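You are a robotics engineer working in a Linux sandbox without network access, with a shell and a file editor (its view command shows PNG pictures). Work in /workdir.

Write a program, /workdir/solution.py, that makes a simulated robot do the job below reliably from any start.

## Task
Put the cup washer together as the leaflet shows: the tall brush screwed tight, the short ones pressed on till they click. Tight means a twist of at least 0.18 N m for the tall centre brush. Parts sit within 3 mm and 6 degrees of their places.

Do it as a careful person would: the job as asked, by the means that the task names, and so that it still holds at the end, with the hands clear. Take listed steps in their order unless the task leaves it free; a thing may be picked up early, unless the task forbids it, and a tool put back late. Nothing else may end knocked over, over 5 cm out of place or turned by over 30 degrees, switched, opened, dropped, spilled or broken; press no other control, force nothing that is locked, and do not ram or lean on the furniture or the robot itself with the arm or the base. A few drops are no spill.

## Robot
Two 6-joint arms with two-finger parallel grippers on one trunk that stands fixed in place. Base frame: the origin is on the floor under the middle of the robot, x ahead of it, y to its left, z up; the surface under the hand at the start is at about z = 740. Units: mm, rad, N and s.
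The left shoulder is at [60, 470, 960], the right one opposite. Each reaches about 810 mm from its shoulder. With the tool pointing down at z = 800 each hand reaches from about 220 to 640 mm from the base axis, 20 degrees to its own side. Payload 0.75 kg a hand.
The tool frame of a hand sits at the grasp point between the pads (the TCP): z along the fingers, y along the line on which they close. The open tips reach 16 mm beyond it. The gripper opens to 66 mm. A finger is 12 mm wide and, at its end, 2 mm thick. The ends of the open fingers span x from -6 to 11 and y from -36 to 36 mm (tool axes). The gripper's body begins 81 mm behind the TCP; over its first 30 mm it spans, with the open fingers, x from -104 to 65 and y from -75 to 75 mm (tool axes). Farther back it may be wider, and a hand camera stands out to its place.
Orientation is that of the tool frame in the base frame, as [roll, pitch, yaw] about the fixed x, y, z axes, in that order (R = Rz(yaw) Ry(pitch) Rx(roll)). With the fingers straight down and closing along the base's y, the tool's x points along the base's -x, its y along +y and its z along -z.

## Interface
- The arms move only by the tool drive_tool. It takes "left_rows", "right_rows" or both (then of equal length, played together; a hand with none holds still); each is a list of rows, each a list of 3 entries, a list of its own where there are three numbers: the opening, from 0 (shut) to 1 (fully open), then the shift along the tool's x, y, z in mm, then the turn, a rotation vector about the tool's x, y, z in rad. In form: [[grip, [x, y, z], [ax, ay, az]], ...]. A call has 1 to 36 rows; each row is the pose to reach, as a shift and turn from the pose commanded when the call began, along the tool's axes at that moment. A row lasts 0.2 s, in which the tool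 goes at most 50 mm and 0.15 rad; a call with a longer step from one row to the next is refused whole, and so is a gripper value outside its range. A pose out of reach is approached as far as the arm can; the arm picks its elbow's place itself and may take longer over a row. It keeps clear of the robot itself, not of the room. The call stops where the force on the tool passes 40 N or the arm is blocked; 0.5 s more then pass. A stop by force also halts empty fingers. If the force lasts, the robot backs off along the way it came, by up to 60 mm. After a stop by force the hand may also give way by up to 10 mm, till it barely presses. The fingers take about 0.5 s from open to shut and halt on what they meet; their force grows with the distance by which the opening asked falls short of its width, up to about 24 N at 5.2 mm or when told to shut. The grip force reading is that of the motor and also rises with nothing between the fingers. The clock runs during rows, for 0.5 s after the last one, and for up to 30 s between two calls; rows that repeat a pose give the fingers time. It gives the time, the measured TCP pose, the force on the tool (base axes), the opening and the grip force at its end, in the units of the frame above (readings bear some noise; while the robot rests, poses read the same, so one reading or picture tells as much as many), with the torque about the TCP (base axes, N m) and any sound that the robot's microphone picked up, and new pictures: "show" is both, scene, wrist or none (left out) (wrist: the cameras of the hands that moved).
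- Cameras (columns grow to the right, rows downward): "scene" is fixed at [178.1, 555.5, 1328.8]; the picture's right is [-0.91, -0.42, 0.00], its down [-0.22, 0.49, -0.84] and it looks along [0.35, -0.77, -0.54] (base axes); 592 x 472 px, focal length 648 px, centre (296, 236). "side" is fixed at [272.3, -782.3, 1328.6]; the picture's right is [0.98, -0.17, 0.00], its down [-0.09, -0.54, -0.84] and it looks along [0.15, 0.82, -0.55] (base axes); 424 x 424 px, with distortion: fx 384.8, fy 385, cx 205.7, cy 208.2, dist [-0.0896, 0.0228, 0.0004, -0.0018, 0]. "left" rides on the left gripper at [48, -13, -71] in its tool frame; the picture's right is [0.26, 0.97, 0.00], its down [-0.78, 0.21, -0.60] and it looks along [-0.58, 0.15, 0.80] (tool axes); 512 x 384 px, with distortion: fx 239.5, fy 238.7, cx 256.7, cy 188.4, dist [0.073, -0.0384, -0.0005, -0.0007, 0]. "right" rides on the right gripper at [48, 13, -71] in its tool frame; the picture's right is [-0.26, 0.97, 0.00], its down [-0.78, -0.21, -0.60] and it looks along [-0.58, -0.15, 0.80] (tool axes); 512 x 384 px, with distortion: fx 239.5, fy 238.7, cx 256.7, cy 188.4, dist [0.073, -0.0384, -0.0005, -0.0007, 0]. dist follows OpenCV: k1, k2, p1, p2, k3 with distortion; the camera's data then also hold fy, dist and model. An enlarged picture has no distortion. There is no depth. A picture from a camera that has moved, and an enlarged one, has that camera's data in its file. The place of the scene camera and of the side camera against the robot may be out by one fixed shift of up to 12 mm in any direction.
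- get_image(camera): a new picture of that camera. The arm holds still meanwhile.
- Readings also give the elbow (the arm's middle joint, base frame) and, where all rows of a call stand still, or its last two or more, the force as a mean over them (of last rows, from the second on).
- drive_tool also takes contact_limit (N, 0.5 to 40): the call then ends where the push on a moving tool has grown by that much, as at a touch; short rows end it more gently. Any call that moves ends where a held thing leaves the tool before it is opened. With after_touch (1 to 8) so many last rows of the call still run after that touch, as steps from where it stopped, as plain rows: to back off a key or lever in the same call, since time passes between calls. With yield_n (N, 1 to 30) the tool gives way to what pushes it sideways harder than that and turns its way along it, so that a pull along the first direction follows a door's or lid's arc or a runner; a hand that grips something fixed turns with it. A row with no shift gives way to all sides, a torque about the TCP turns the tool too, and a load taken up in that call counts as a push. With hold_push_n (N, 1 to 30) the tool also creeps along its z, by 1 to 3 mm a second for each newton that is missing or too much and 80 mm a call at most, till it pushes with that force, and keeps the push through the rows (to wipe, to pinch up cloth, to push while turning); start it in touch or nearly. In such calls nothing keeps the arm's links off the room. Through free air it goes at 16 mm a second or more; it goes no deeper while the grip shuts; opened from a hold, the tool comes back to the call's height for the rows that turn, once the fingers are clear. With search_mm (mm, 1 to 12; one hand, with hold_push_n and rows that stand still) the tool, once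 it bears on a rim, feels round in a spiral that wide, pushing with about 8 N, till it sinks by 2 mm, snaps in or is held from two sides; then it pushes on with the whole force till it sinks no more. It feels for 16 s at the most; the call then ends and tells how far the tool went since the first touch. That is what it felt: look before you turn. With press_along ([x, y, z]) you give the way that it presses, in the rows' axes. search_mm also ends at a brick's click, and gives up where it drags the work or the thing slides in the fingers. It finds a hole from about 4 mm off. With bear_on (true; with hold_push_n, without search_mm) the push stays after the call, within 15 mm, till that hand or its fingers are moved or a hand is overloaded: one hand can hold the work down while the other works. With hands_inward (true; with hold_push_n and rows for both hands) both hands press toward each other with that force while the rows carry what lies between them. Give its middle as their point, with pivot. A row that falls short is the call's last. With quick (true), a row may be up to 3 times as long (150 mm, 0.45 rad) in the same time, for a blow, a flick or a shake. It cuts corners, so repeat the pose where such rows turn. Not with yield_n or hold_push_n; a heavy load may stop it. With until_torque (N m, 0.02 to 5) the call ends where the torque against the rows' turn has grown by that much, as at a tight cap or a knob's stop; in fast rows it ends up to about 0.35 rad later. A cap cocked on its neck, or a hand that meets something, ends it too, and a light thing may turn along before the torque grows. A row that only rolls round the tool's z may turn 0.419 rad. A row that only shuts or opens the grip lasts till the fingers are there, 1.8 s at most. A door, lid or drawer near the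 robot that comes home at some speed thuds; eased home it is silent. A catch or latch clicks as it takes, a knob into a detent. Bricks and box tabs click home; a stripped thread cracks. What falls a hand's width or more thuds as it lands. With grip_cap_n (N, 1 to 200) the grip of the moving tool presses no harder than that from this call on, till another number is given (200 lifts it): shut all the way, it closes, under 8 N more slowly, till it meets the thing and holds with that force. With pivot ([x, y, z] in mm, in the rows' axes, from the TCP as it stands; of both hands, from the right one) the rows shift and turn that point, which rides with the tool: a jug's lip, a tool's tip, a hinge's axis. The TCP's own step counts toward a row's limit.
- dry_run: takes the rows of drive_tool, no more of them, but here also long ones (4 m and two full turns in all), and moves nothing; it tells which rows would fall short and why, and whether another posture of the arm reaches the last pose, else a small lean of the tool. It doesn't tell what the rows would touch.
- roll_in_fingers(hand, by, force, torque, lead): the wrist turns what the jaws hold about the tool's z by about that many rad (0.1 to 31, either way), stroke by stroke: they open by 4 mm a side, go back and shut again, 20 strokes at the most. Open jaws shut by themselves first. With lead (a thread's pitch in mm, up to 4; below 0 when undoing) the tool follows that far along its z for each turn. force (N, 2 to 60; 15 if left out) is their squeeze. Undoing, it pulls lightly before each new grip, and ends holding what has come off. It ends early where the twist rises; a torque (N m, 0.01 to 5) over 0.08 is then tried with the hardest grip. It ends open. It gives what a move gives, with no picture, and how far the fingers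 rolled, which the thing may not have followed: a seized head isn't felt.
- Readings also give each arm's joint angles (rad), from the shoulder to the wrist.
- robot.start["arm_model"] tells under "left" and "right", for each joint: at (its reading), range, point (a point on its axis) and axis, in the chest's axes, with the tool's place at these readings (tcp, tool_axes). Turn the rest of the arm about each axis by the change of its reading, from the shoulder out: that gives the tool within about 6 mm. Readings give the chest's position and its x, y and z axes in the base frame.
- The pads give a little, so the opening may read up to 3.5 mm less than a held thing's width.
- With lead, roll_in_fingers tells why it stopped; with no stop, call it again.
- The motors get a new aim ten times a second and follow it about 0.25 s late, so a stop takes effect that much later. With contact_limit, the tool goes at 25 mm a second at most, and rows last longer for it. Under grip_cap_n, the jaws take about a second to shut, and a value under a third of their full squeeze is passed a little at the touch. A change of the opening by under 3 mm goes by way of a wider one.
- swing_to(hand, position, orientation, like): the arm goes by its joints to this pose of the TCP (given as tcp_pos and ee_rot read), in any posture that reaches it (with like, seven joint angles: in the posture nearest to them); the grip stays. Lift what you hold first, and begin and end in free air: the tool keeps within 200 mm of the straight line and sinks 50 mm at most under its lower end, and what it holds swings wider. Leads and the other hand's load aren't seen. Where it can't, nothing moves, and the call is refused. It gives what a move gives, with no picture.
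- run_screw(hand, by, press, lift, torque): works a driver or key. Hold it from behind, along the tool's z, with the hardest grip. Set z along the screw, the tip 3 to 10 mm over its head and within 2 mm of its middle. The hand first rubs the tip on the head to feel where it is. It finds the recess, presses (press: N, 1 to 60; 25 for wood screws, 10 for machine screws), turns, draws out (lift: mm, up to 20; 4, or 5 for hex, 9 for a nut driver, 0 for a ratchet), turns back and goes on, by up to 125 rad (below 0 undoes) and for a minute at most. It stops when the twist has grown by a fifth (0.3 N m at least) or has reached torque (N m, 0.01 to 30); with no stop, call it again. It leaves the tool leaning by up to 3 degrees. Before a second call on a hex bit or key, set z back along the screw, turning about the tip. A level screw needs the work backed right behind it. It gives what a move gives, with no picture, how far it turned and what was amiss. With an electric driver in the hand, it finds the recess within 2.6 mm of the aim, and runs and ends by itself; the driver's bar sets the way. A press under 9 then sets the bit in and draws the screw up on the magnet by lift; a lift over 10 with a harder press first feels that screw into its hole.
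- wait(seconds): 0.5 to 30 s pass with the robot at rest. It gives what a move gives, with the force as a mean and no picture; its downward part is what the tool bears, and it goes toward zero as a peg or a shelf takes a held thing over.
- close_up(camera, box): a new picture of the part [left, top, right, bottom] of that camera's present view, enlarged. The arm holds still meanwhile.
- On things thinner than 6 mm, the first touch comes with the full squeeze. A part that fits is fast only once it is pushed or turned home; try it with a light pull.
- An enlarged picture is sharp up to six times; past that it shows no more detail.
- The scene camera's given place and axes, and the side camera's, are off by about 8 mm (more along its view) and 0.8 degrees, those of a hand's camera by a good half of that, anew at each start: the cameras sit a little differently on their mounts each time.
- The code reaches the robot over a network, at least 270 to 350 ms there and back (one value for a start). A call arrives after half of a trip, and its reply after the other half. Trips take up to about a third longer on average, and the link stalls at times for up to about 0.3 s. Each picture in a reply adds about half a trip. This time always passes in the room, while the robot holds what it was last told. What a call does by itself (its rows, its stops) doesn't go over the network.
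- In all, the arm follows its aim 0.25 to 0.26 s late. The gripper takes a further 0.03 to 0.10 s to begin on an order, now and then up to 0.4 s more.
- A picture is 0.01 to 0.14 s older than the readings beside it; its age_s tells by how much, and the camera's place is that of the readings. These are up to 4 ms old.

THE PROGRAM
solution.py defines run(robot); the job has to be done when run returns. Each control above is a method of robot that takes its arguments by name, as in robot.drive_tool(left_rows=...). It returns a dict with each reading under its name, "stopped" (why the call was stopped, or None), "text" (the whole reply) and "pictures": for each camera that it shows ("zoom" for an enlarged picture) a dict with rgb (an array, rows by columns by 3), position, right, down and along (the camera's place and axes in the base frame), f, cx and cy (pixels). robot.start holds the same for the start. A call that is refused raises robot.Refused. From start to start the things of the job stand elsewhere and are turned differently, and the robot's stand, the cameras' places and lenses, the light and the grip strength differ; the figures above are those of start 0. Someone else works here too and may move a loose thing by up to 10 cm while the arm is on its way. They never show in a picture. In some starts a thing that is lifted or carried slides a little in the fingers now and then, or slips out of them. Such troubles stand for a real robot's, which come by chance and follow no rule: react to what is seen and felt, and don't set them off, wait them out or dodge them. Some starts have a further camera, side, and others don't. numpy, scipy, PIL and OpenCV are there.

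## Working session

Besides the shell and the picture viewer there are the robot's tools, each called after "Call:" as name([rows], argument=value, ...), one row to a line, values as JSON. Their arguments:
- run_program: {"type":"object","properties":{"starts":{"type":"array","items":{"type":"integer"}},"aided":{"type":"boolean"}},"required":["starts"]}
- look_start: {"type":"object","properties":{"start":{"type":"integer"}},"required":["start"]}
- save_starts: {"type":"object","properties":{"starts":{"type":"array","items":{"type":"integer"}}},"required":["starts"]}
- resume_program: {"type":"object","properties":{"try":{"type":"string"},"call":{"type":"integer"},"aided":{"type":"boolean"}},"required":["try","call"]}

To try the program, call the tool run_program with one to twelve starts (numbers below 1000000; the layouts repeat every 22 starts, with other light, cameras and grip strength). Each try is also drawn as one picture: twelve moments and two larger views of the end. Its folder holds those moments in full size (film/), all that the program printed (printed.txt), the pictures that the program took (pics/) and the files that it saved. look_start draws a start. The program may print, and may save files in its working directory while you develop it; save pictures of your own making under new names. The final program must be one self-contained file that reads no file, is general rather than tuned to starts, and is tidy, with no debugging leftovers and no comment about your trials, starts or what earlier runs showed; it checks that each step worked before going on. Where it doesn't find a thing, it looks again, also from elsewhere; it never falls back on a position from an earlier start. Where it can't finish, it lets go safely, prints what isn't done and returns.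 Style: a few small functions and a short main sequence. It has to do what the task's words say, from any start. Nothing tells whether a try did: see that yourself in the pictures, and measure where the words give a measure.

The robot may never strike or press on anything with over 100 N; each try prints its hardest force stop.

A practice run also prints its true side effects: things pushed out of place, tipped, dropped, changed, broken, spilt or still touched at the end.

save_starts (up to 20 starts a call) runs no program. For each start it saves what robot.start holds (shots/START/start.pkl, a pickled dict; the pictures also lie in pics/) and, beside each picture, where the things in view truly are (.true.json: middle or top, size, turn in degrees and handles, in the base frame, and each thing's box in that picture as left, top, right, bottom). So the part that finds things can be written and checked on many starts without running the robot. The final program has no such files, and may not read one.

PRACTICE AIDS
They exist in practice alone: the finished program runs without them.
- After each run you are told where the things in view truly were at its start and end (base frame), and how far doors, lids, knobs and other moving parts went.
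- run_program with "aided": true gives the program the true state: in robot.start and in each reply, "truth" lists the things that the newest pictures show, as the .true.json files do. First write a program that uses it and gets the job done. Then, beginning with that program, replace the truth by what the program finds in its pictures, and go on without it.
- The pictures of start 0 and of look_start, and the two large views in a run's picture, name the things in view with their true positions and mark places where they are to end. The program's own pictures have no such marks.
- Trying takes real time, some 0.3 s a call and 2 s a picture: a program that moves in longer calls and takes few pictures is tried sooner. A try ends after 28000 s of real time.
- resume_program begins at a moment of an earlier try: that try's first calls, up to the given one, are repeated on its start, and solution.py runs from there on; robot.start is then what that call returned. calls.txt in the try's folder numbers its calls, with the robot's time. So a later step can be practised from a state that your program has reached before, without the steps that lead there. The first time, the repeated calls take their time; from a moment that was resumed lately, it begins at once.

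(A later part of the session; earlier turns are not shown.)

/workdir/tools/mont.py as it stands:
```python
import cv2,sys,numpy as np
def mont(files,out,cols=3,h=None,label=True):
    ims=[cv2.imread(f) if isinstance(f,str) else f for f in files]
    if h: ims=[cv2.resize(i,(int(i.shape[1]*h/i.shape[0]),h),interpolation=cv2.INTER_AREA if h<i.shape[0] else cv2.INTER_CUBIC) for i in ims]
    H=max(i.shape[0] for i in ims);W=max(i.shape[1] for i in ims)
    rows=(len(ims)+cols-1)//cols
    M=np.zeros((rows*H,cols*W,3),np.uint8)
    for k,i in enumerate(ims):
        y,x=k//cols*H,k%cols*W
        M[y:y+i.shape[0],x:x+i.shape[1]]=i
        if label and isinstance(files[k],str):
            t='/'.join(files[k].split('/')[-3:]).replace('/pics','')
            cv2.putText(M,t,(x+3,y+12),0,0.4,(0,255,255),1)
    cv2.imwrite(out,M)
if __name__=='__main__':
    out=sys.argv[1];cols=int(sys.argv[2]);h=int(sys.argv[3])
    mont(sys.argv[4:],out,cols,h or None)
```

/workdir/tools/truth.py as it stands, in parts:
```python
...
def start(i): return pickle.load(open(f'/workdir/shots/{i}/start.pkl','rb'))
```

View /workdir/tmp/a.png

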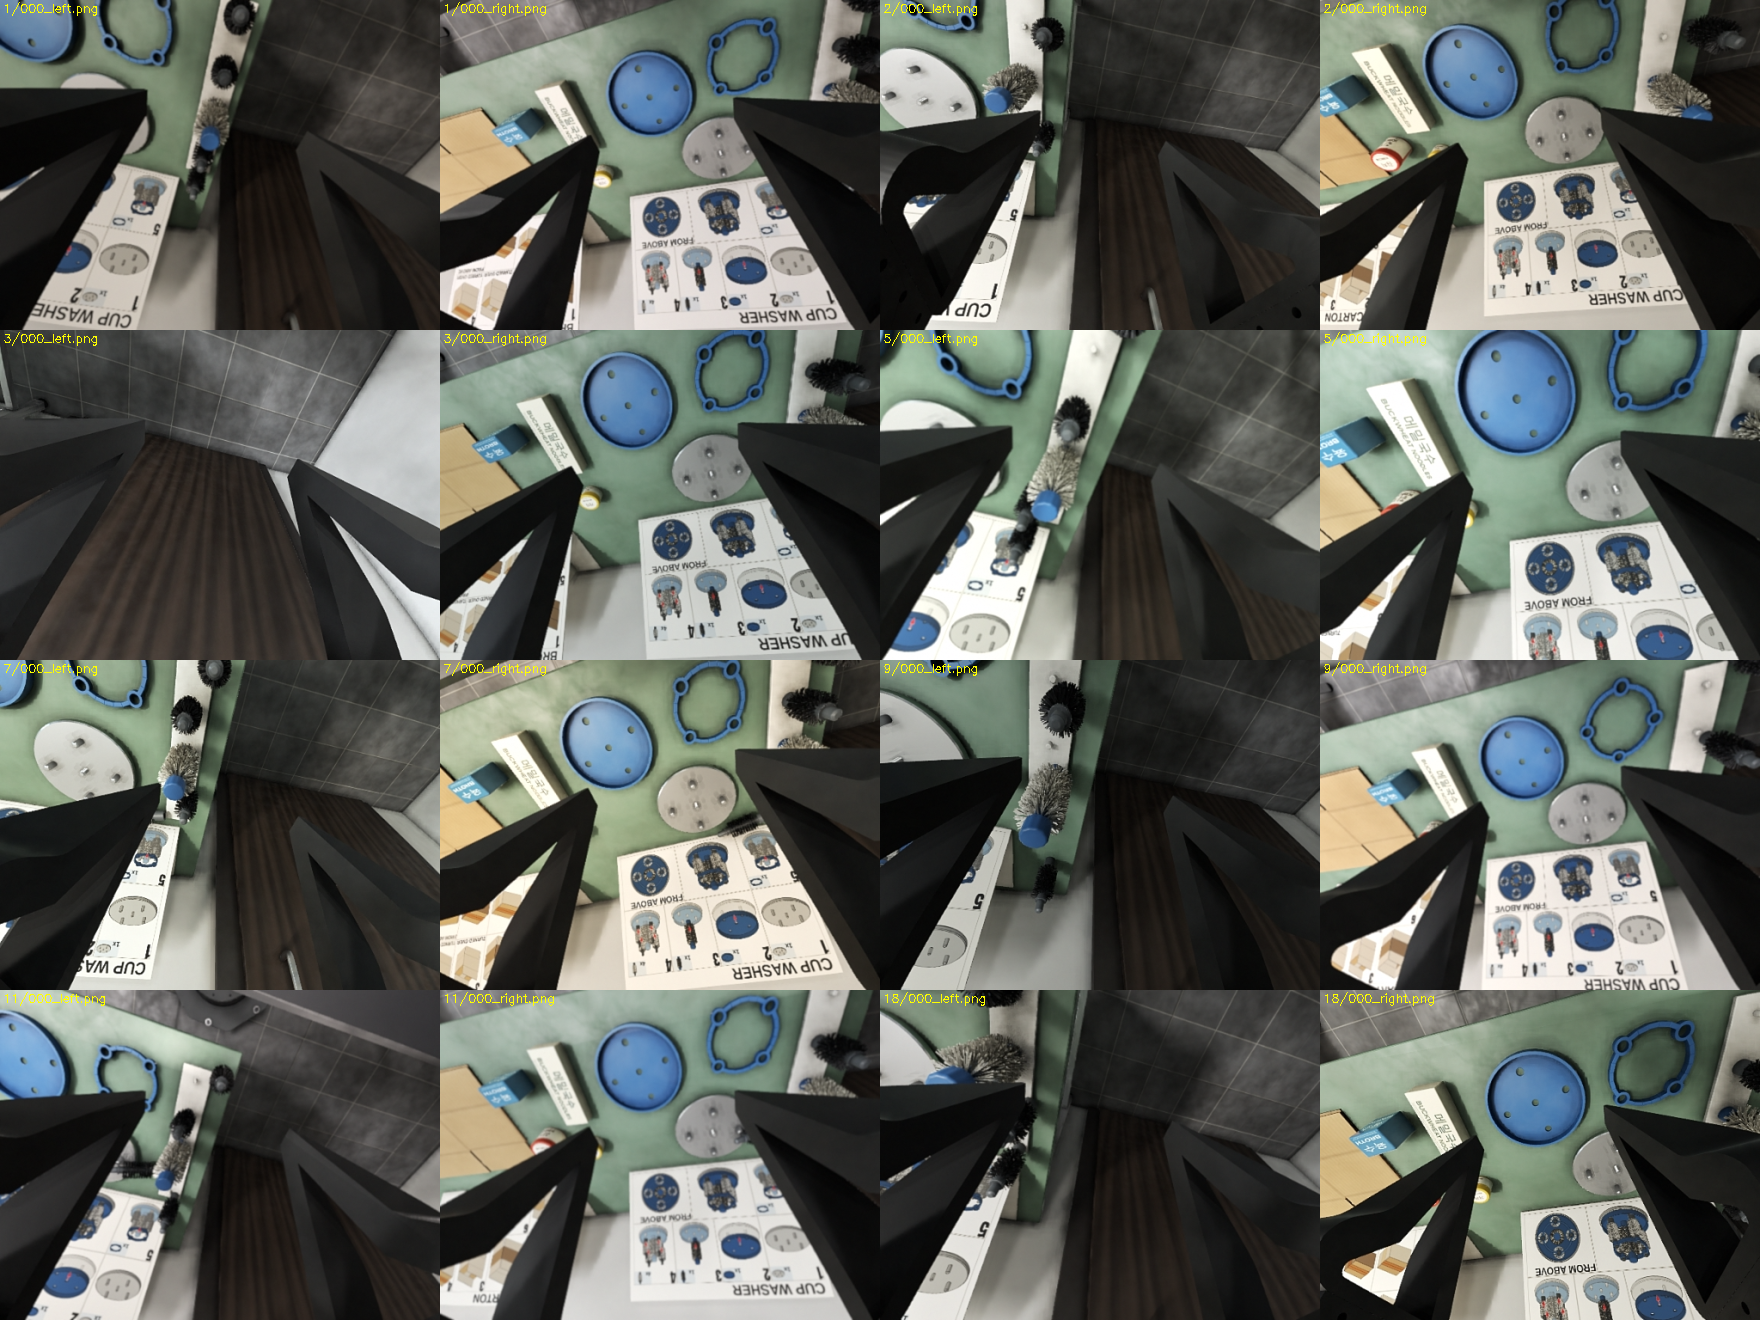

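```bash
cd /workdir; cat > solution.py <<'EOF'
import pickle, os, sys, time
import numpy as np
from scipy.spatial.transform import Rotation as Ro
np.set_printoptions(precision=2,suppress=True,linewidth=200)
LOG=[]
def pose(p,R):
    T=np.eye(4);T[:3,:3]=R;T[:3,3]=p;return T
def down(yaw=0,pitch=0,roll=0):
    return Ro.from_euler('z',yaw).as_matrix()@Ro.from_euler('yx',[pitch,roll]).as_matrix()@np.diag([-1.,1,-1])
class Arm:
    def __init__(s,robot,h):
        s.r=robot;s.h=h;s.last=robot.start;s.cmd=s.meas();s.grip=1.
    def meas(s): return pose(s.last[s.h+'_tcp_pos'],Ro.from_euler('xyz',s.last[s.h+'_ee_rot']).as_matrix())
    def go(s,T,grip=None,hold=0,step=40,**kw):
        if grip is not None: s.grip=grip
        D=np.linalg.inv(s.cmd)@T;d=D[:3,3];w=Ro.from_matrix(D[:3,:3]).as_rotvec()
        n=int(max(np.linalg.norm(d)/step,np.linalg.norm(w)/0.12))+1
        rows=[[s.grip,list(d*k/n),list(w*k/n)] for k in list(range(1,n+1))+[n]*hold]
        t=time.time()
        s.last=s.r.drive_tool(**{s.h+'_rows':rows},**kw);s.cmd=T
        s.show(time.time()-t)
    def show(s,t=0):
        M=s.meas();T=s.cmd;L=s.last
        print(s.h,L['t'],'cmd',T[:3,3],'err',M[:3,3]-T[:3,3],np.degrees(Ro.from_matrix(M[:3,:3]@T[:3,:3].T).as_rotvec()),'F',L[s.h+'_force'],L[s.h+'_wrist_torque'],L[s.h+'_width'],L[s.h+'_joint angles'],L['stopped'],round(t,1))
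        LOG.append(dict(h=s.h,cmd=T,meas=M,reply=L))
    def pic(s,box=None):
        t=time.time()
        r=s.r.close_up(camera=s.h,box=box) if box else s.r.get_image(camera=s.h)
        p=list(r['pictures'].values())[0]
        LOG.append(dict(h=s.h,cmd=s.cmd,meas=s.meas(),reply=s.last,pic=p,box=box,truth=r.get('truth')))
        print('pic',round(time.time()-t,1),p['rgb'].shape,p['f'],p['cx'],p['cy'],list(r))
def run(robot):
    print(os.getcwd(),os.path.exists('/workdir/tools'),sys.executable)
    L=Arm(robot,'left');R=Arm(robot,'right')
    L.go(pose([300,350,1060],down()))
    print(L.last['text'])
    R.go(pose([430,-150,960],down()));R.pic();R.pic([0,0,512,384]);R.pic([128,0,384,192])
    for g in (0.6,0.3,0):
        R.go(R.cmd,grip=g);R.pic();R.pic([160,70,360,220])
    R.go(R.cmd,grip=1)
    for p,o in [([480,-115,860],(0,0,0)),([520,-115,900],(0,0.3,0)),([500,-160,880],(0.8,0,0)),([535,-180,880],(1.57,0,0)),([500,-80,920],(-0.8,0,0)),([330,-254,860],(0,0,0)),([380,-300,860],(1.57,0,0)),([310,-85,900],(0,0,0)),([500,-115,880],(0,0,0))]:
        R.go(pose(p,down(*o)));R.pic()
    for ax in range(3):
        for sgn in (1,-1):
            for k in range(8):
                T=R.cmd.copy();T[ax,3]+=sgn*1.5;R.go(T)
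    R.last=robot.wait(seconds=3);R.show()
    R.pic()
    pickle.dump(LOG,open('log.pkl','wb'))
EOF
```

```text
(no output)
```

Call:
run_program(starts=[0], aided=true)

```text
start 0: the program ran to its end; ended at 96 s after 83 calls; force stops 0; side effects: none; picture: runs/003_start0/film.png
truly, at the start (base frame, mm): cup washer foot middle [535.0, -115.0, 759.0], turned -90.0 degrees; splash pan middle [382.0, -254.0, 749.0], turned -83.0 degrees; tie ring middle [358.0, -65.0, 746.0], turned -45.0 degrees; tall centre brush middle [460.0, 60.0, 821.0], turned 90.0 degrees; short side brush middle [318.0, 60.0, 806.0], turned 90.0 degrees; short side brush middle [386.0, 60.0, 806.0], turned 90.0 degrees; short side brush middle [534.0, 60.0, 806.0], turned 90.0 degrees; short side brush middle [592.0, 105.0, 798.0], turned 3.0 degrees; brush rack middle [460.0, 60.0, 750.0], turned -90.0 degrees; noodle box middle [385.0, -400.0, 757.0], turned -2.0 degrees
truly, at the end (base frame, mm): cup washer foot middle [535.0, -115.0, 759.0], turned -90.0 degrees; splash pan middle [382.0, -254.0, 749.0], turned -83.0 degrees; tie ring middle [358.0, -65.0, 746.0], turned -45.0 degrees; tall centre brush middle [460.0, 60.0, 821.0], turned 90.0 degrees; short side brush middle [318.0, 60.0, 806.0], turned 90.0 degrees; short side brush middle [386.0, 60.0, 806.0], turned 90.0 degrees; short side brush middle [534.0, 60.0, 806.0], turned 90.0 degrees; short side brush middle [592.0, 105.0, 798.0], turned 3.0 degrees; brush rack middle [460.0, 60.0, 750.0], turned -90.0 degrees; cup washer leaflet middle [745.0, -135.0, 873.0], turned -90.0 degrees; mustard tub middle [535.0, -400.0, 760.0], turned -90.0 degrees; noodle box middle [385.0, -400.0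, 757.0], turned -2.0 degrees; kimchi jar middle [500.0, -490.0, 770.0], turned -90.0 degrees; broth pack middle [365.0, -495.0, 772.0], turned -84.0 degrees
truly, parts that move: brown carton left bottom flap turns from 90 (shut) to 0 (open) degrees: 0 at the start, 0 to 0 on the way, 0 at the end; brown carton left wall turns from 90 (shut) to 0 (open) degrees: 2 at the start, 2 to 2 on the way, 2 at the end; brown carton front bottom flap turns from 90 (shut) to 0 (open) degrees: 0 at the start, 0 to 0 on the way, 0 at the end
 [0.73, 0.761, 0.0, 1.114, -0.087, 1.201, 0.754] None 0.6
right 80.2 cmd [ 500.  -115.   887.5] err [-19.5  -0.9 -39.2] [-1.   -6.02  0.15] F [7.8, 6.8, -4.6] [0.22, -0.24, 0.04] 65.8 [0.73, 0.759, 0.0, 1.114, -0.087, 1.203, 0.754] None 0.4
right 81.3 cmd [ 500. -115.  889.] err [-19.7  -1.2 -39.5] [-1.   -6.02  0.15] F [7.8, 7.7, -6.1] [0.24, -0.22, -0.02] 65.8 [0.73, 0.757, 0.0, 1.114, -0.087, 1.206, 0.754] None 0.4
right 82.4 cmd [ 500.  -115.   890.5] err [-20.6  -2.1 -40.5] [-1.28 -5.73  0.14] F [2.1, 2.9, -6.0] [0.13, -0.14, -0.01] 65.8 [0.73, 0.757, 0.0, 1.114, -0.087, 1.213, 0.754] None 0.4
right 83.4 cmd [ 500. -115.  892.] err [-20.2  -2.2 -39.7] [-1.11 -5.79  0.15] F [4.6, 4.8, -5.1] [0.18, -0.25, 0.0] 65.8 [0.73, 0.752, 0.0, 1.114, -0.087, 1.215, 0.754] None 0.4
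right 84.4 cmd [ 500.  -115.   890.5] err [-20.5  -2.2 -37.7] [-1.11 -5.79  0.15] F [-0.8, 0.4, -5.3] [0.01, -0.13, 0.01] 65.8 [0.73, 0.752, 0.0, 1.112, -0.087, 1.216, 0.754] None 0.6
right 85.5 cmd [ 500. -115.  889.] err [-20.4  -2.1 -35.7] [-1.11 -5.79  0.15] F [0.0, 1.0, -4.1] [-0.16, 0.0, 0.0] 65.8 [0.73, 0.752, 0.0, 1.112, -0.087, 1.216, 0.754] None 0.4
right 86.5 cmd [ 500.  -115.   887.5] err [-20.   -1.7 -33.7] [-1.   -5.9   0.15] F [2.8, 3.5, -2.8] [-0.27, 0.19, -0.02] 65.8 [0.73, 0.75, 0.0, 1.112, -0.087, 1.215, 0.754] None 0.4
right 87.6 cmd [ 500. -115.  886.] err [-19.5  -1.2 -31.8] [-0.88 -6.07  0.16] F [1.8, 2.1, -1.5] [-0.28, 0.18, 0.0] 65.8 [0.73, 0.75, 0.0, 1.11, -0.087, 1.213, 0.754] None 0.4
right 88.6 cmd [ 500.  -115.   884.5] err [-18.8  -0.6 -30.1] [-0.71 -6.3   0.17] F [3.6, 2.8, -1.7] [-0.3, 0.22, -0.05] 65.8 [0.73, 0.75, 0.0, 1.11, -0.087, 1.208, 0.754] None 0.4
right 89.7 cmd [ 500. -115.  883.] err [-18.3  -0.2 -28.4] [-0.49 -6.36  0.06] F [6.3, 5.9, -0.6] [-0.26, 0.2, -0.01] 65.8 [0.728, 0.75, 0.0, 1.11, -0.087, 1.204, 0.754] None 0.6
right 90.8 cmd [ 500.  -115.   881.5] err [-17.6   0.2 -26.8] [-0.37 -6.59  0.07] F [5.5, 6.2, 0.8] [-0.26, 0.25, -0.02] 65.8 [0.728, 0.75, 0.0, 1.112, -0.086, 1.201, 0.754] None 0.5
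right 91.8 cmd [ 500. -115.  880.] err [-17.3   0.3 -25.3] [-0.31 -6.7   0.07] F [5.6, 5.9, 0.1] [-0.27, 0.18, -0.03] 65.8 [0.728, 0.75, 0.0, 1.112, -0.086, 1.199, 0.754] None 0.4
right 95.7 cmd [ 500. -115.  880.] err [-17.2   0.  -25.4] [-0.31 -6.7   0.07] F [4.9, 4.1, -0.3] [-0.21, 0.15, -0.02] 65.8 [0.728, 0.749, 0.0, 1.114, -0.086, 1.197, 0.754] None 0
pic 0.7 (384, 512, 3) 239.5 256.7 188.4 ['stopped', 'text', 'taken', 'truth', 'pictures']
```

```bash
cd /workdir; D=$(ls -d runs/* | tail -1); ls $D $D/pics | head -30; cut -c1-210 $D/printed.txt
```

```text
runs/003_start0:
calls.txt
film
film.png
log.pkl
pics
printed.txt
solution.py

runs/003_start0/pics:
000_left.json
000_left.png
000_right.json
000_right.png
000_scene.json
000_scene.png
000_side.json
000_side.png
003_right.json
003_right.png
004_zoom.json
004_zoom.png
005_zoom.json
005_zoom.png
008_right.json
008_right.png
009_zoom.json
009_zoom.png
011_right.json
011_right.png
left 2.0 cmd [ 300.  350. 1060.] err [ 3.2 -3.3 -1.7] [-0.32 -0.11 -0.09] F [7.1, -4.9, 3.7] [-0.09, -0.28, 0.02] 66.0 [0.466, -0.288, 0.0, 1.881, 0.005, 1.545, 0.464] None 0.8
t: 2.0
left_tcp_pos: [303.2, 346.7, 1058.3]
left_ee_rot: [-3.136, 0.002, 3.14]
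left_force: [7.1, -4.9, 3.7]
left_wrist_torque: [-0.09, -0.28, 0.02]
left_width: 66.0
left_finger_force: 0.1
left_joint angles: [0.466, -0.288, 0.0, 1.881, 0.005, 1.545, 0.464]
left_elbow: [35.6, 485.5, 1264.5]
right_tcp_pos: [263.5, -121.1, 1074.5]
right_ee_rot: [-3.133, -0.007, -3.14]
right_force: [-1.8, -5.3, -3.4]
right_wrist_torque: [0.23, -0.06, 0.03]
right_width: 65.8
right_finger_force: 0.2
right_joint angles: [1.042, 0.162, 0.0, 1.314, 0.002, 1.676, 1.04]
right_elbow: [114.8, -376.4, 1246.9]
left joints allow a turn about the tool's z of: [3.491, -2.443]
chest position: [0.0, 0.0, 959.9]
chest axes: [[1.0, 0.0, 0.0], [0.0, 1.0, 0.0], [0.0, 0.0, 1.0]]
right 4.0 cmd [ 430. -150.  960.] err [-4.9 -1.9  1.7] [-0.03  0.52 -0.21] F [-12.6, -10.3, -2.8] [-0.18, 0.23, -0.04] 65.8 [0.714, 0.468, 0.0, 1.236, 0.005, 1.445, 0.717] None 0.8
pic 0.6 (384, 512, 3) 239.5 256.7 188.4 ['stopped', 'text', 'taken', 'truth', 'pictures']
pic 0.5 (384, 512, 3) 240.6 255.9 187.5 ['stopped', 'text', '1.00 times; it has an f, cx and cy of its own', 'truth', 'pictures']
pic 0.5 (384, 512, 3) 487.1 257.0 374.7 ['stopped', 'text', '2.03 times; it has an f, cx and cy of its own', 'truth', 'pictures']
right 6.7 cmd [ 430. -150.  960.] err [-3.4 -1.1  1.1] [ 0.21  0.4  -0.21] F [-10.6, -8.9, -2.0] [-0.05, 0.0, -0.04] 40.1 [0.712, 0.471, 0.0, 1.23, 0.009, 1.443, 0.714] None 0.8
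pic 0.6 (384, 512, 3) 239.5 256.7 188.4 ['stopped', 'text', 'taken', 'truth', 'pictures']
pic 0.5 (384, 512, 3) 618.8 247.5 302.0 ['stopped', 'text', '2.58 times; it has an f, cx and cy of its own', 'truth', 'pictures']
right 9.0 cmd [ 430. -150.  960.] err [-2.3 -0.8  1.5] [ 0.21  0.29 -0.21] F [-13.2, -10.8, -4.7] [0.27, -0.12, 0.01] 20.1 [0.712, 0.475, 0.0, 1.225, 0.007, 1.445, 0.714] None 0.6
pic 0.6 (384, 512, 3) 239.5 256.7 188.4 ['stopped', 'text', 'taken', 'truth', 'pictures']
pic 0.5 (384, 512, 3) 618.8 247.5 302.0 ['stopped', 'text', '2.58 times; it has an f, cx and cy of its own', 'truth', 'pictures']
right 11.3 cmd [ 430. -150.  960.] err [-2.3 -0.3  1.5] [ 0.32  0.4  -0.21] F [-5.2, -3.5, 1.4] [-0.27, 0.15, 0.0] 0.0 [0.712, 0.475, 0.0, 1.223, 0.009, 1.445, 0.714] None 0.5
pic 0.6 (384, 512, 3) 239.5 256.7 188.4 ['stopped', 'text', 'taken', 'truth', 'pictures']
pic 0.5 (384, 512, 3) 618.8 247.5 302.0 ['stopped', 'text', '2.58 times; it has an f, cx and cy of its own', 'truth', 'pictures']
right 13.7 cmd [ 430. -150.  960.] err [-1.6 -0.6  1.6] [ 0.21  0.23 -0.21] F [-5.7, -3.9, -0.9] [0.0, 0.07, 0.0] 65.8 [0.712, 0.476, 0.0, 1.222, 0.005, 1.445, 0.714] None 0.6
right 15.1 cmd [ 480. -115.  860.] err [-4.9 -0.2  2.4] [-0.2   0.69 -0.32] F [-15.0, -12.6, -0.8] [-0.18, 0.31, -0.03] 65.8 [0.705, 0.794, 0.0, 0.998, 0.005, 1.361, 0.709] None 0.6
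pic 0.6 (384, 512, 3) 239.5 256.7 188.4 ['stopped', 'text', 'taken', 'truth', 'pictures']
right 16.8 cmd [ 520. -115.  900.] err [-18.7   0.7 -14.2] [ 0.48 -7.56 -0.08] F [-12.2, -8.6, -0.1] [-0.01, -0.15, 0.01] 65.8 [0.641, 1.114, 0.0, 0.311, 0.112, 1.847, 0.663] None 0.6
pic 0.6 (384, 512, 3) 239.5 256.7 188.4 ['stopped', 'text', 'taken', 'truth', 'pictures']
right 19.7 cmd [ 500. -160.  880.] err [-17.4  -0.9 -35. ] [-0.78 -5.54 -0.67] F [15.2, 11.2, -2.8] [-0.07, 0.21, -0.1] 65.8 [0.658, 0.668, 0.0, 1.295, -0.079, 1.112, -0.098] None 1.0
pic 0.6 (384, 512, 3) 239.5 256.7 188.4 ['stopped', 'text', 'taken', 'truth', 'pictures']
right 22.4 cmd [ 535. -180.  880.] err [-18.2   0.7 -14.4] [ 0.21 -7.08 -0.21] F [-14.7, -9.5, -0.4] [0.11, -0.29, 0.0] 65.8 [0.592, 0.679, 0.0, 1.204, -0.073, 1.155, -0.949] None 0.9
pic 0.7 (384, 512, 3) 239.5 256.7 188.4 ['stopped', 'text', 'taken', 'truth', 'pictures']
right 27.8 cmd [500. -80. 920.] err [-20.4  -2.  -18.8] [ 0.24 -7.32  0.2 ] F [-15.1, -17.1, -2.6] [0.16, -0.28, 0.07] 65.8 [0.777, 0.785, 0.0, 0.888, -0.087, 1.375, 1.587] None 1.8
pic 0.9 (384, 512, 3) 239.5 256.7 188.4 ['stopped', 'text', 'taken', 'truth', 'pictures']
right 30.6 cmd [ 330. -254.  860.] err [-12.3   2.3 -45.4] [-0.4  -6.53 -0.46] F [8.3, 9.0, -3.4] [-0.16, 0.2, -0.1] 65.8 [0.752, 0.225, 0.0, 2.201, -0.138, 0.644, 0.864] None 1.1
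pic 0.6 (384, 512, 3) 239.5 256.7 188.4 ['stopped', 'text', 'taken', 'truth', 'pictures']
right 34.8 cmd [ 380. -300.  860.] err [-16.1   0.2 -38.7] [ 0.11 -6.91 -0.03] F [-6.4, -2.8, -4.4] [0.18, -0.25, 0.0] 65.8 [0.546, 0.22, 0.0, 2.175, -0.101, 0.644, -0.946] None 1.5
pic 0.8 (384, 512, 3) 239.5 256.7 188.4 ['stopped', 'text', 'taken', 'truth', 'pictures']
right 39.0 cmd [310. -85. 900.] err [-15.6  -3.  -43.5] [ 0.22 -7.56  0.22] F [-5.6, -11.9, 0.5] [0.31, -0.06, -0.01] 65.8 [1.072, 0.422, 0.0, 1.691, -0.14, 0.965, 1.143] None 1.5
pic 0.8 (384, 512, 3) 239.5 256.7 188.4 ['stopped', 'text', 'taken', 'truth', 'pictures']
right 41.3 cmd [ 500. -115.  880.] err [-18.5  -0.4 -18.2] [ 0.1  -7.51  0.21] F [-13.2, -12.2, -0.3] [0.1, -0.22, -0.02] 65.8 [0.73, 0.724, 0.0, 1.136, -0.091, 1.183, 0.756] None 0.8
pic 0.7 (384, 512, 3) 239.5 256.7 188.4 ['stopped', 'text', 'taken', 'truth', 'pictures']
right 42.8 cmd [ 501.5 -115.   880. ] err [-17.2   0.6 -18. ] [ 0.22 -7.51  0.22] F [-15.3, -12.1, -0.7] [0.16, -0.29, 0.01] 65.8 [0.728, 0.735, 0.0, 1.115, -0.089, 1.194, 0.752] None 0.5
right 43.9 cmd [ 503. -115.  880.] err [-18.   -0.2 -18.6] [ 0.22 -7.51  0.22] F [-15.4, -12.7, -0.7] [0.14, -0.25, 0.01] 65.8 [0.726, 0.737, 0.0, 1.114, -0.089, 1.194, 0.75] None 0.6
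right 44.9 cmd [ 504.5 -115.   880. ] err [-16.9   0.2 -17.9] [ 0.22 -7.51  0.22] F [-15.8, -12.5, -2.1] [0.14, -0.25, 0.03] 65.8 [0.723, 0.742, 0.0, 1.1, -0.089, 1.201, 0.747] None 0.4
right 45.9 cmd [ 506. -115.  880.] err [-17.8   0.9 -17.7] [ 0.22 -7.51  0.22] F [-15.8, -12.8, -1.1] [0.2, -0.28, 0.05] 65.8 [0.723, 0.745, 0.0, 1.094, -0.089, 1.203, 0.747] None 0.4
right 46.9 cmd [ 507.5 -115.   880. ] err [-18.    0.5 -17.3] [ 0.22 -7.51  0.22] F [-16.4, -12.7, -1.2] [0.14, -0.25, 0.01] 65.8 [0.721, 0.749, 0.0, 1.087, -0.089, 1.206, 0.745] None 0.4
right 48.0 cmd [ 509. -115.  880.] err [-17.6   0.7 -17. ] [ 0.22 -7.51  0.22] F [-16.1, -14.2, -1.7] [0.15, -0.29, 0.02] 65.8 [0.719, 0.754, 0.0, 1.075, -0.087, 1.213, 0.742] None 0.6
right 49.0 cmd [ 510.5 -115.   880. ] err [-18.2   0.4 -16.3] [ 0.22 -7.51  0.22] F [-16.6, -12.9, -1.4] [0.16, -0.27, 0.03] 65.8 [0.717, 0.756, 0.0, 1.072, -0.087, 1.216, 0.74] None 0.4
right 50.0 cmd [ 512. -115.  880.] err [-17.9   0.5 -17. ] [ 0.22 -7.51  0.22] F [-16.4, -14.1, -1.9] [0.15, -0.29, 0.05] 65.8 [0.716, 0.763, 0.0, 1.059, -0.087, 1.22, 0.737] None 0.4
right 51.0 cmd [ 510.5 -115.   880. ] err [-16.3   0.6 -16.9] [ 0.22 -7.51  0.22] F [-1.5, -0.5, 1.6] [-0.14, 0.04, -0.01] 65.8 [0.716, 0.763, 0.0, 1.058, -0.087, 1.222, 0.737] None 0.4
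right 52.1 cmd [ 509. -115.  880.] err [-14.8   0.5 -17.1] [ 0.22 -7.39  0.22] F [5.1, 4.0, 3.7] [-0.21, 0.24, 0.01] 65.8 [0.716, 0.764, 0.0, 1.058, -0.087, 1.22, 0.737] None 0.5
right 53.1 cmd [ 507.5 -115.   880. ] err [-14.1   0.  -18.4] [ 0.16 -7.33  0.22] F [8.5, 6.4, 2.8] [-0.24, 0.27, 0.01] 65.8 [0.716, 0.764, 0.0, 1.063, -0.087, 1.22, 0.738] None 0.7
right 54.1 cmd [ 506. -115.  880.] err [-14.3  -0.2 -21.3] [-0.09 -7.1   0.09] F [8.1, 8.2, 2.8] [-0.21, 0.22, -0.01] 65.8 [0.717, 0.764, 0.0, 1.072, -0.087, 1.215, 0.74] None 0.4
right 55.2 cmd [ 504.5 -115.   880. ] err [-15.2  -1.3 -25.7] [-0.31 -6.82  0.19] F [10.9, 8.6, 0.8] [-0.2, 0.21, 0.01] 65.8 [0.719, 0.764, 0.0, 1.086, -0.087, 1.206, 0.744] None 0.5
right 56.3 cmd [ 503. -115.  880.] err [-15.4  -1.3 -27.8] [-0.42 -6.65  0.18] F [12.2, 10.5, 0.8] [-0.23, 0.23, 0.0] 65.8 [0.721, 0.764, 0.0, 1.094, -0.087, 1.203, 0.745] None 0.4
right 57.3 cmd [ 501.5 -115.   880. ] err [-15.9  -0.9 -30. ] [-0.48 -6.48  0.18] F [12.9, 10.3, 0.9] [-0.21, 0.26, 0.01] 65.8 [0.723, 0.764, 0.0, 1.101, -0.087, 1.199, 0.749] None 0.4
right 58.4 cmd [ 500. -115.  880.] err [-15.9  -1.6 -31.8] [-0.71 -6.3   0.17] F [13.0, 11.6, -1.3] [-0.21, 0.25, -0.01] 65.8 [0.724, 0.763, 0.0, 1.108, -0.087, 1.196, 0.749] None 0.7
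right 59.4 cmd [ 500.  -113.5  880. ] err [-16.6  -2.6 -32.3] [-0.71 -6.3   0.17] F [6.5, 5.5, -2.5] [0.01, 0.03, 0.07] 65.8 [0.726, 0.763, 0.0, 1.11, -0.087, 1.196, 0.75] None 0.4
right 60.4 cmd [ 500. -112.  880.] err [-17.1  -3.4 -31.6] [-0.71 -6.3   0.17] F [-1.9, -1.9, -3.3] [0.11, -0.03, -0.02] 65.8 [0.728, 0.763, 0.0, 1.11, -0.087, 1.196, 0.752] None 0.4
right 61.5 cmd [ 500.  -110.5  880. ] err [-17.3  -3.1 -29.9] [-0.48 -6.53  0.18] F [-7.3, -8.5, -4.4] [0.24, -0.21, 0.03] 65.8 [0.73, 0.763, 0.0, 1.105, -0.087, 1.199, 0.754] None 0.4
right 62.5 cmd [ 500. -109.  880.] err [-16.6  -2.3 -26.7] [-0.31 -6.7   0.19] F [-8.7, -8.7, -2.5] [0.21, -0.16, 0.01] 65.8 [0.733, 0.761, 0.0, 1.094, -0.087, 1.204, 0.756] None 0.4
right 63.5 cmd [ 500.  -107.5  880. ] err [-16.4  -2.4 -24.6] [-0.19 -6.93  0.19] F [-10.9, -10.9, -2.0] [0.27, -0.2, 0.03] 65.8 [0.735, 0.761, 0.0, 1.087, -0.087, 1.208, 0.757] None 0.6
right 64.6 cmd [ 500. -106.  880.] err [-16.8  -2.5 -23.9] [-0.08 -6.93  0.2 ] F [-12.2, -10.6, -1.8] [0.27, -0.19, 0.04] 65.8 [0.737, 0.761, 0.0, 1.084, -0.087, 1.21, 0.759] None 0.4
right 65.7 cmd [ 500.  -104.5  880. ] err [-15.9  -2.1 -20.7] [ 0.1  -7.1   0.21] F [-13.7, -12.8, -2.5] [0.22, -0.19, 0.01] 65.8 [0.738, 0.761, 0.0, 1.073, -0.087, 1.215, 0.761] None 0.4
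right 66.7 cmd [ 500. -103.  880.] err [-15.6  -1.4 -18. ] [ 0.33 -7.28  0.23] F [-14.7, -14.1, -1.2] [0.29, -0.21, 0.04] 65.8 [0.74, 0.763, 0.0, 1.065, -0.087, 1.218, 0.763] None 0.4
right 67.7 cmd [ 500.  -104.5  880. ] err [-15.5   0.3 -18. ] [ 0.33 -7.28  0.23] F [-1.9, -3.2, 2.4] [-0.08, 0.11, 0.01] 65.8 [0.74, 0.763, 0.0, 1.063, -0.087, 1.22, 0.763] None 0.4
right 68.8 cmd [ 500. -106.  880.] err [-15.6   1.8 -18.1] [ 0.33 -7.28  0.23] F [-0.7, 0.0, 2.2] [-0.15, 0.18, -0.02] 65.8 [0.74, 0.763, 0.0, 1.063, -0.087, 1.22, 0.763] None 0.6
right 69.8 cmd [ 500.  -107.5  880. ] err [-16.7   2.4 -20.4] [ 0.1  -7.16  0.21] F [8.1, 7.7, 2.9] [-0.18, 0.25, -0.07] 65.8 [0.74, 0.763, 0.0, 1.07, -0.087, 1.216, 0.763] None 0.4
right 70.9 cmd [ 500. -109.  880.] err [-16.7   1.9 -22.4] [ 0.05 -6.99  0.21] F [8.0, 8.1, 2.8] [-0.21, 0.23, -0.04] 65.8 [0.738, 0.763, 0.0, 1.077, -0.087, 1.213, 0.761] None 0.5
right 71.9 cmd [ 500.  -110.5  880. ] err [-17.5   2.  -25.1] [-0.19 -6.82  0.19] F [10.3, 10.0, 1.6] [-0.2, 0.26, -0.1] 65.8 [0.737, 0.763, 0.0, 1.086, -0.087, 1.208, 0.761] None 0.5
right 72.9 cmd [ 500. -112.  880.] err [-16.9   1.5 -27.1] [-0.31 -6.82  0.19] F [10.4, 9.5, 1.3] [-0.19, 0.23, -0.07] 65.8 [0.733, 0.763, 0.0, 1.093, -0.087, 1.203, 0.757] None 0.4
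right 73.9 cmd [ 500.  -113.5  880. ] err [-17.7   1.  -30.1] [-0.48 -6.53  0.18] F [13.7, 11.3, 0.5] [-0.18, 0.26, -0.08] 65.8 [0.733, 0.763, 0.0, 1.103, -0.087, 1.199, 0.757] None 0.6
right 75.0 cmd [ 500. -115.  880.] err [-18.6   0.5 -32.8] [-0.71 -6.3   0.17] F [14.2, 13.5, -1.3] [-0.2, 0.22, -0.02] 65.8 [0.73, 0.763, 0.0, 1.114, -0.087, 1.194, 0.756] None 0.4
right 76.0 cmd [ 500.  -115.   881.5] err [-18.7   0.3 -34.3] [-0.71 -6.3   0.17] F [5.3, 5.3, -2.6] [0.17, -0.16, -0.02] 65.8 [0.73, 0.763, 0.0, 1.115, -0.087, 1.194, 0.756] None 0.4
right 77.0 cmd [ 500. -115.  883.] err [-19.   -0.2 -35.6] [-0.76 -6.19  0.22] F [3.7, 3.3, -5.1] [0.18, -0.24, 0.01] 65.8 [0.73, 0.761, 0.0, 1.115, -0.087, 1.196, 0.754] None 0.4
right 78.1 cmd [ 500.  -115.   884.5] err [-19.1  -0.5 -36.8] [-0.76 -6.13  0.28] F [5.2, 5.0, -4.1] [0.21, -0.21, -0.01] 65.8 [0.73, 0.761, 0.0, 1.114, -0.087, 1.197, 0.754] None 0.4
right 79.2 cmd [ 500. -115.  886.] err [-19.4  -0.7 -38.1] [-0.88 -6.02  0.27] F [4.3, 3.7, -4.9] [0.24, -0.22, 0.0] 65.8 [0.73, 0.761, 0.0, 1.114, -0.087, 1.201, 0.754] None 0.6
right 80.2 cmd [ 500.  -115.   887.5] err [-19.5  -0.9 -39.2] [-1.   -6.02  0.15] F [7.8, 6.8, -4.6] [0.22, -0.24, 0.04] 65.8 [0.73, 0.759, 0.0, 1.114, -0.087, 1.203, 0.754] None 0.4
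right 81.3 cmd [ 500. -115.  889.] err [-19.7  -1.2 -39.5] [-1.   -6.02  0.15] F [7.8, 7.7, -6.1] [0.24, -0.22, -0.02] 65.8 [0.73, 0.757, 0.0, 1.114, -0.087, 1.206, 0.754] None 0.4
right 82.4 cmd [ 500.  -115.   890.5] err [-20.6  -2.1 -40.5] [-1.28 -5.73  0.14] F [2.1, 2.9, -6.0] [0.13, -0.14, -0.01] 65.8 [0.73, 0.757, 0.0, 1.114, -0.087, 1.213, 0.754] None 0.4
right 83.4 cmd [ 500. -115.  892.] err [-20.2  -2.2 -39.7] [-1.11 -5.79  0.15] F [4.6, 4.8, -5.1] [0.18, -0.25, 0.0] 65.8 [0.73, 0.752, 0.0, 1.114, -0.087, 1.215, 0.754] None 0.4
right 84.4 cmd [ 500.  -115.   890.5] err [-20.5  -2.2 -37.7] [-1.11 -5.79  0.15] F [-0.8, 0.4, -5.3] [0.01, -0.13, 0.01] 65.8 [0.73, 0.752, 0.0, 1.112, -0.087, 1.216, 0.754] None 0.6
right 85.5 cmd [ 500. -115.  889.] err [-20.4  -2.1 -35.7] [-1.11 -5.79  0.15] F [0.0, 1.0, -4.1] [-0.16, 0.0, 0.0] 65.8 [0.73, 0.752, 0.0, 1.112, -0.087, 1.216, 0.754] None 0.4
right 86.5 cmd [ 500.  -115.   887.5] err [-20.   -1.7 -33.7] [-1.   -5.9   0.15] F [2.8, 3.5, -2.8] [-0.27, 0.19, -0.02] 65.8 [0.73, 0.75, 0.0, 1.112, -0.087, 1.215, 0.754] None 0.4
right 87.6 cmd [ 500. -115.  886.] err [-19.5  -1.2 -31.8] [-0.88 -6.07  0.16] F [1.8, 2.1, -1.5] [-0.28, 0.18, 0.0] 65.8 [0.73, 0.75, 0.0, 1.11, -0.087, 1.213, 0.754] None 0.4
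right 88.6 cmd [ 500.  -115.   884.5] err [-18.8  -0.6 -30.1] [-0.71 -6.3   0.17] F [3.6, 2.8, -1.7] [-0.3, 0.22, -0.05] 65.8 [0.73, 0.75, 0.0, 1.11, -0.087, 1.208, 0.754] None 0.4
right 89.7 cmd [ 500. -115.  883.] err [-18.3  -0.2 -28.4] [-0.49 -6.36  0.06] F [6.3, 5.9, -0.6] [-0.26, 0.2, -0.01] 65.8 [0.728, 0.75, 0.0, 1.11, -0.087, 1.204, 0.754] None 0.6
right 90.8 cmd [ 500.  -115.   881.5] err [-17.6   0.2 -26.8] [-0.37 -6.59  0.07] F [5.5, 6.2, 0.8] [-0.26, 0.25, -0.02] 65.8 [0.728, 0.75, 0.0, 1.112, -0.086, 1.201, 0.754] None 0.5
right 91.8 cmd [ 500. -115.  880.] err [-17.3   0.3 -25.3] [-0.31 -6.7   0.07] F [5.6, 5.9, 0.1] [-0.27, 0.18, -0.03] 65.8 [0.728, 0.75, 0.0, 1.112, -0.086, 1.199, 0.754] None 0.4
right 95.7 cmd [ 500. -115.  880.] err [-17.2   0.  -25.4] [-0.31 -6.7   0.07] F [4.9, 4.1, -0.3] [-0.21, 0.15, -0.02] 65.8 [0.728, 0.749, 0.0, 1.114, -0.086, 1.197, 0.754] None 0
pic 0.7 (384, 512, 3) 239.5 256.7 188.4 ['stopped', 'text', 'taken', 'truth', 'pictures']
```

```bash
cd /workdir; python - <<'EOF'
import pickle,sys,cv2
sys.path.insert(0,'tools')
from mont import mont
L=pickle.load(open('runs/003_start0/log.pkl','rb'))
P=[l['pic']['rgb'][:,:,::-1] for l in L if 'pic' in l]
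print(len(P))
mont([P[i] for i in (1,2,3,5,7,8,9,10,12,13,14,16)],'tmp/a.png',4,340)
EOF
```

```text
19
```

View /workdir/tmp/a.png

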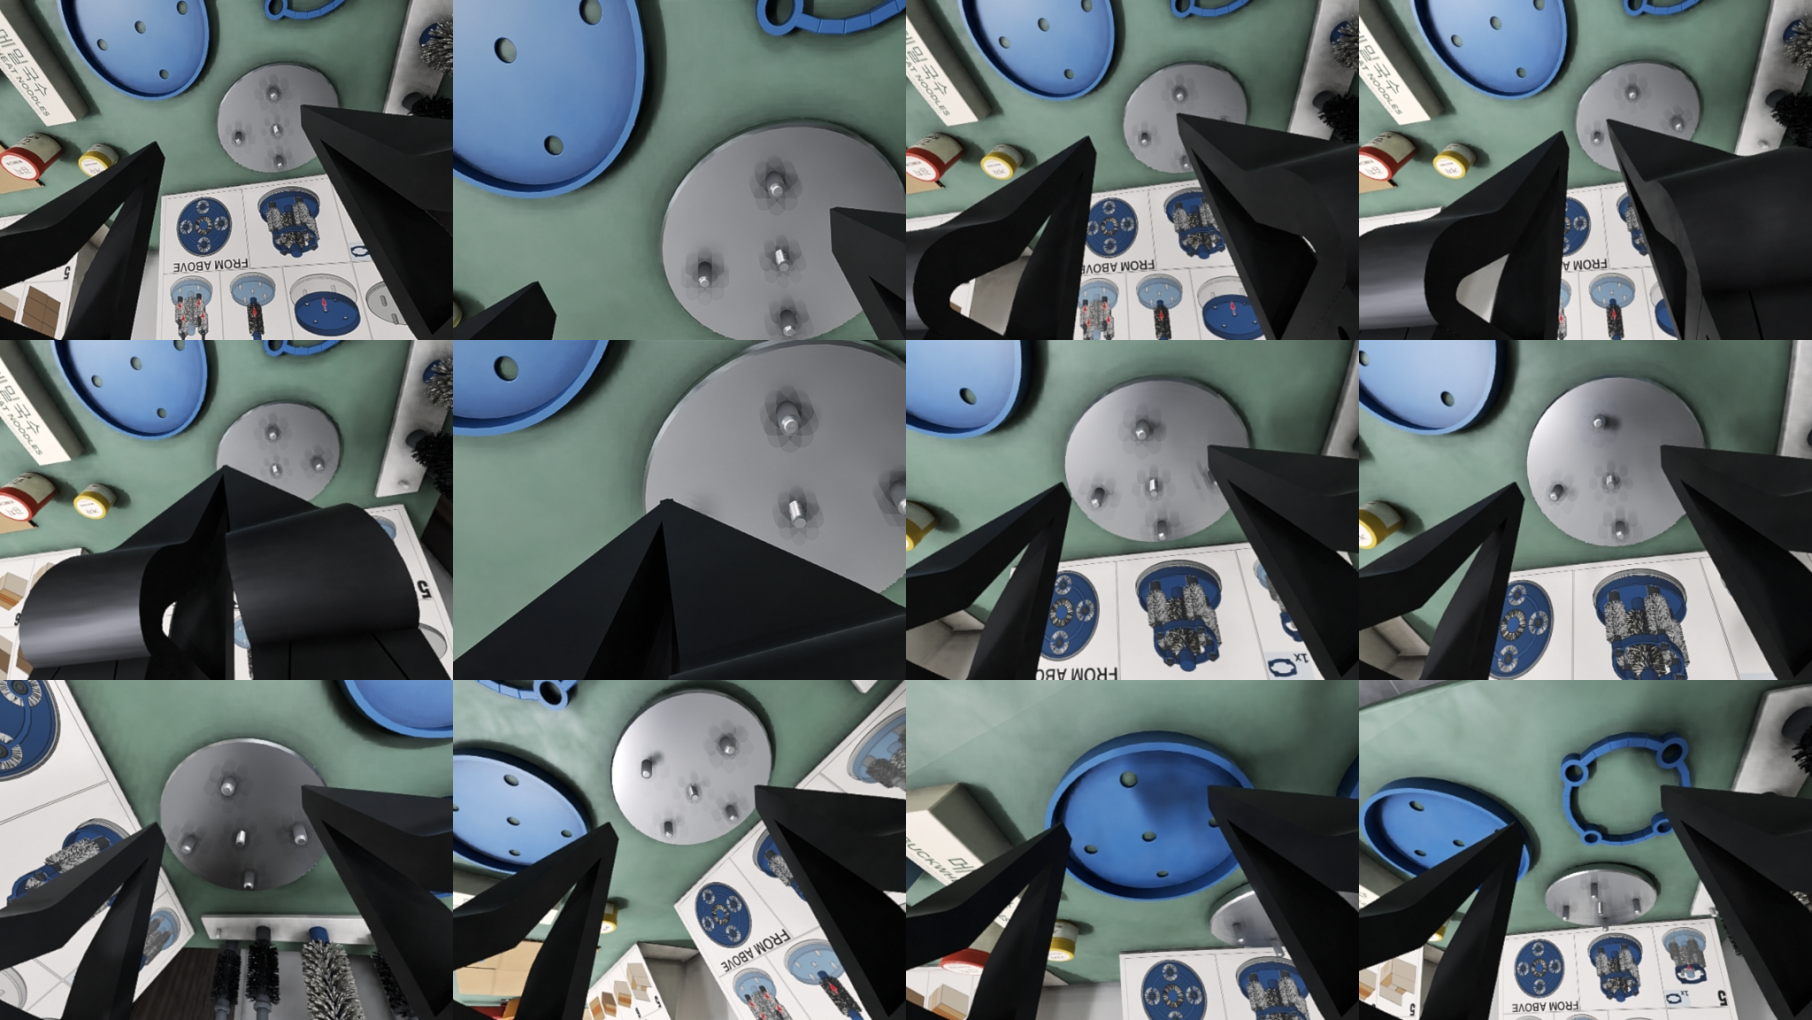

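```bash
cd /workdir; cat > tools/kin.py <<'EOF'
import numpy as np
from scipy.spatial.transform import Rotation as Ro
np.set_printoptions(precision=2,suppress=True,linewidth=200)
IDX=[0,1,3,4,5,6]
def pose(p,R):
    T=np.eye(4);T[:3,:3]=R;T[:3,3]=p;return T
def rot(v): return Ro.from_rotvec(v).as_matrix()
def rv(R): return Ro.from_matrix(R).as_rotvec()
def down(yaw=0,pitch=0,roll=0):
    return Ro.from_euler('z',yaw).as_matrix()@Ro.from_euler('yx',[pitch,roll]).as_matrix()@np.diag([-1.,1,-1])
class Kin:
    def __init__(s,start,h):
        m=start['arm_model'][h];c=np.array(start['chest position'])
        s.at=np.array(m['at'])[IDX];s.pt=np.array(m['point'])[IDX]+c;a=np.array(m['axis'])[IDX];s.ax=a/np.linalg.norm(a,axis=1)[:,None]
        s.rng=np.array(m['range'])[IDX]
        s.T0=pose(np.array(m['tcp'])+c,Ro.from_matrix(np.array(m['tool_axes']).T).as_matrix())
    def fk(s,q,jac=False):
        T=np.eye(4);A=[];P=[]
        for a,p,d in zip(s.ax,s.pt,q-s.at):
            A.append(T[:3,:3]@a);P.append(T[:3,:3]@p+T[:3,3])
            R=rot(a*d);T=T@pose(p-R@p,R)
        T=T@s.T0
        if not jac: return T
        A=np.array(A);P=np.array(P);s.A=A;s.P=P
        return T,np.vstack([np.cross(A,T[:3,3]-P).T,A.T])
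    def ik(s,T,q):
        q=np.array(q,float)
        for i in range(60):
            M,J=s.fk(q,True)
            e=np.r_[T[:3,3]-M[:3,3],rv(T[:3,:3]@M[:3,:3].T)]
            W=np.array([1,1,1,300,300,300.])
            if np.abs(e*W).max()<1e-3: return q
            J=J*W[:,None];d=np.linalg.solve(J.T@J+4*np.eye(6),J.T@(e*W))
            q+=d*min(1,0.3/np.abs(d).max())
        return None
EOF
cat > solution.py <<'EOF'
import pickle, os, sys, time
sys.path.insert(0,'/workdir/tools')
from kin import *
LOG=[]
class Arm:
    def __init__(s,robot,h):
        s.r=robot;s.h=h;s.last=robot.start;s.cmd=s.meas();s.grip=1.;s.k=Kin(robot.start,h)
    def meas(s): return pose(s.last[s.h+'_tcp_pos'],Ro.from_euler('xyz',s.last[s.h+'_ee_rot']).as_matrix())
    def q(s): return np.array(s.last[s.h+'_joint angles'])[IDX]
    def swing(s,T):
        s.last=s.r.swing_to(hand=s.h,position=list(T[:3,3]),orientation=list(Ro.from_matrix(T[:3,:3]).as_euler('xyz')),like=s.last[s.h+'_joint angles']);s.cmd=T;s.log('swing')
    def go(s,T,grip=None,hold=0,step=40,tag='go',**kw):
        if grip is not None: s.grip=grip
        D=np.linalg.inv(s.cmd)@T;d=D[:3,3];w=Ro.from_matrix(D[:3,:3]).as_rotvec()
        n=int(max(np.linalg.norm(d)/step,np.linalg.norm(w)/0.12))+1
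        rows=[[s.grip,list(d*k/n),list(w*k/n)] for k in list(range(1,n+1))+[n]*hold]
        s.last=s.r.drive_tool(**{s.h+'_rows':rows},**kw);s.cmd=T
        s.log(tag)
    def log(s,tag):
        LOG.append(dict(h=s.h,cmd=s.cmd,meas=s.meas(),q=s.q(),reply=s.last,tag=tag))
    def pic(s,box=None):
        r=s.r.close_up(camera=s.h,box=box) if box else s.r.get_image(camera=s.h)
        p=list(r['pictures'].values())[0]
        LOG.append(dict(h=s.h,cmd=s.cmd,meas=s.meas(),q=s.q(),reply=s.last,pic=p,box=box,tag='pic'))
def run(robot):
    rng=np.random.default_rng(0)
    tr={t['name']:np.array(t['centre']) for t in robot.start['truth']}
    A={h:Arm(robot,h) for h in('left','right')}
    park={'left':pose([300,470,1060],down()),'right':pose([300,-470,1060],down())}
    for h in A: A[h].go(pose([*A[h].cmd[:2,3],1060],down()));A[h].swing(park[h])
    print(A['right'].last['text'])
    for h,a in A.items():
        a.go(pose([350,tr['tie ring'][1],1000],down()))
        n=0
        while n<24:
            o=tr[['cup washer foot','splash pan','tie ring'][rng.integers(3)]]
            yaw=rng.uniform(-1.3,1.3)+(0.5 if h=='right' else -0.7)
            R=down(yaw,rng.uniform(-.3,.3),rng.uniform(-.2,.2))
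            p=o+rng.normal(0,15,3)-R@np.array([-.25,0,1])*rng.uniform(130,260)
            if p[2]<930 and (p[1]>tr['brush rack'][1]-170 or a.cmd[1,3]>tr['brush rack'][1]-170): continue
            if p[0]>tr['cup washer foot'][0]+30: continue
            q=a.k.ik(pose(p,R),a.q())
            if q is None or q[2]<0.5 or abs(q[5])>2.8 or q[4]>2.0: continue
            n+=1
            a.go(pose(p,R),hold=2);a.pic()
            if n%6==0:
                a.last=robot.wait(seconds=5);a.log('wait')
            for k in range(4):
                q=q+rng.normal(0,0.012,6)
                a.go(a.k.fk(q),tag='small')
        a.go(pose([350,tr['tie ring'][1],1000],down()))
        a.go(park[h])
    pickle.dump((robot.start,LOG),open('log.pkl','wb'))
EOF
```

```text
(no output)
```

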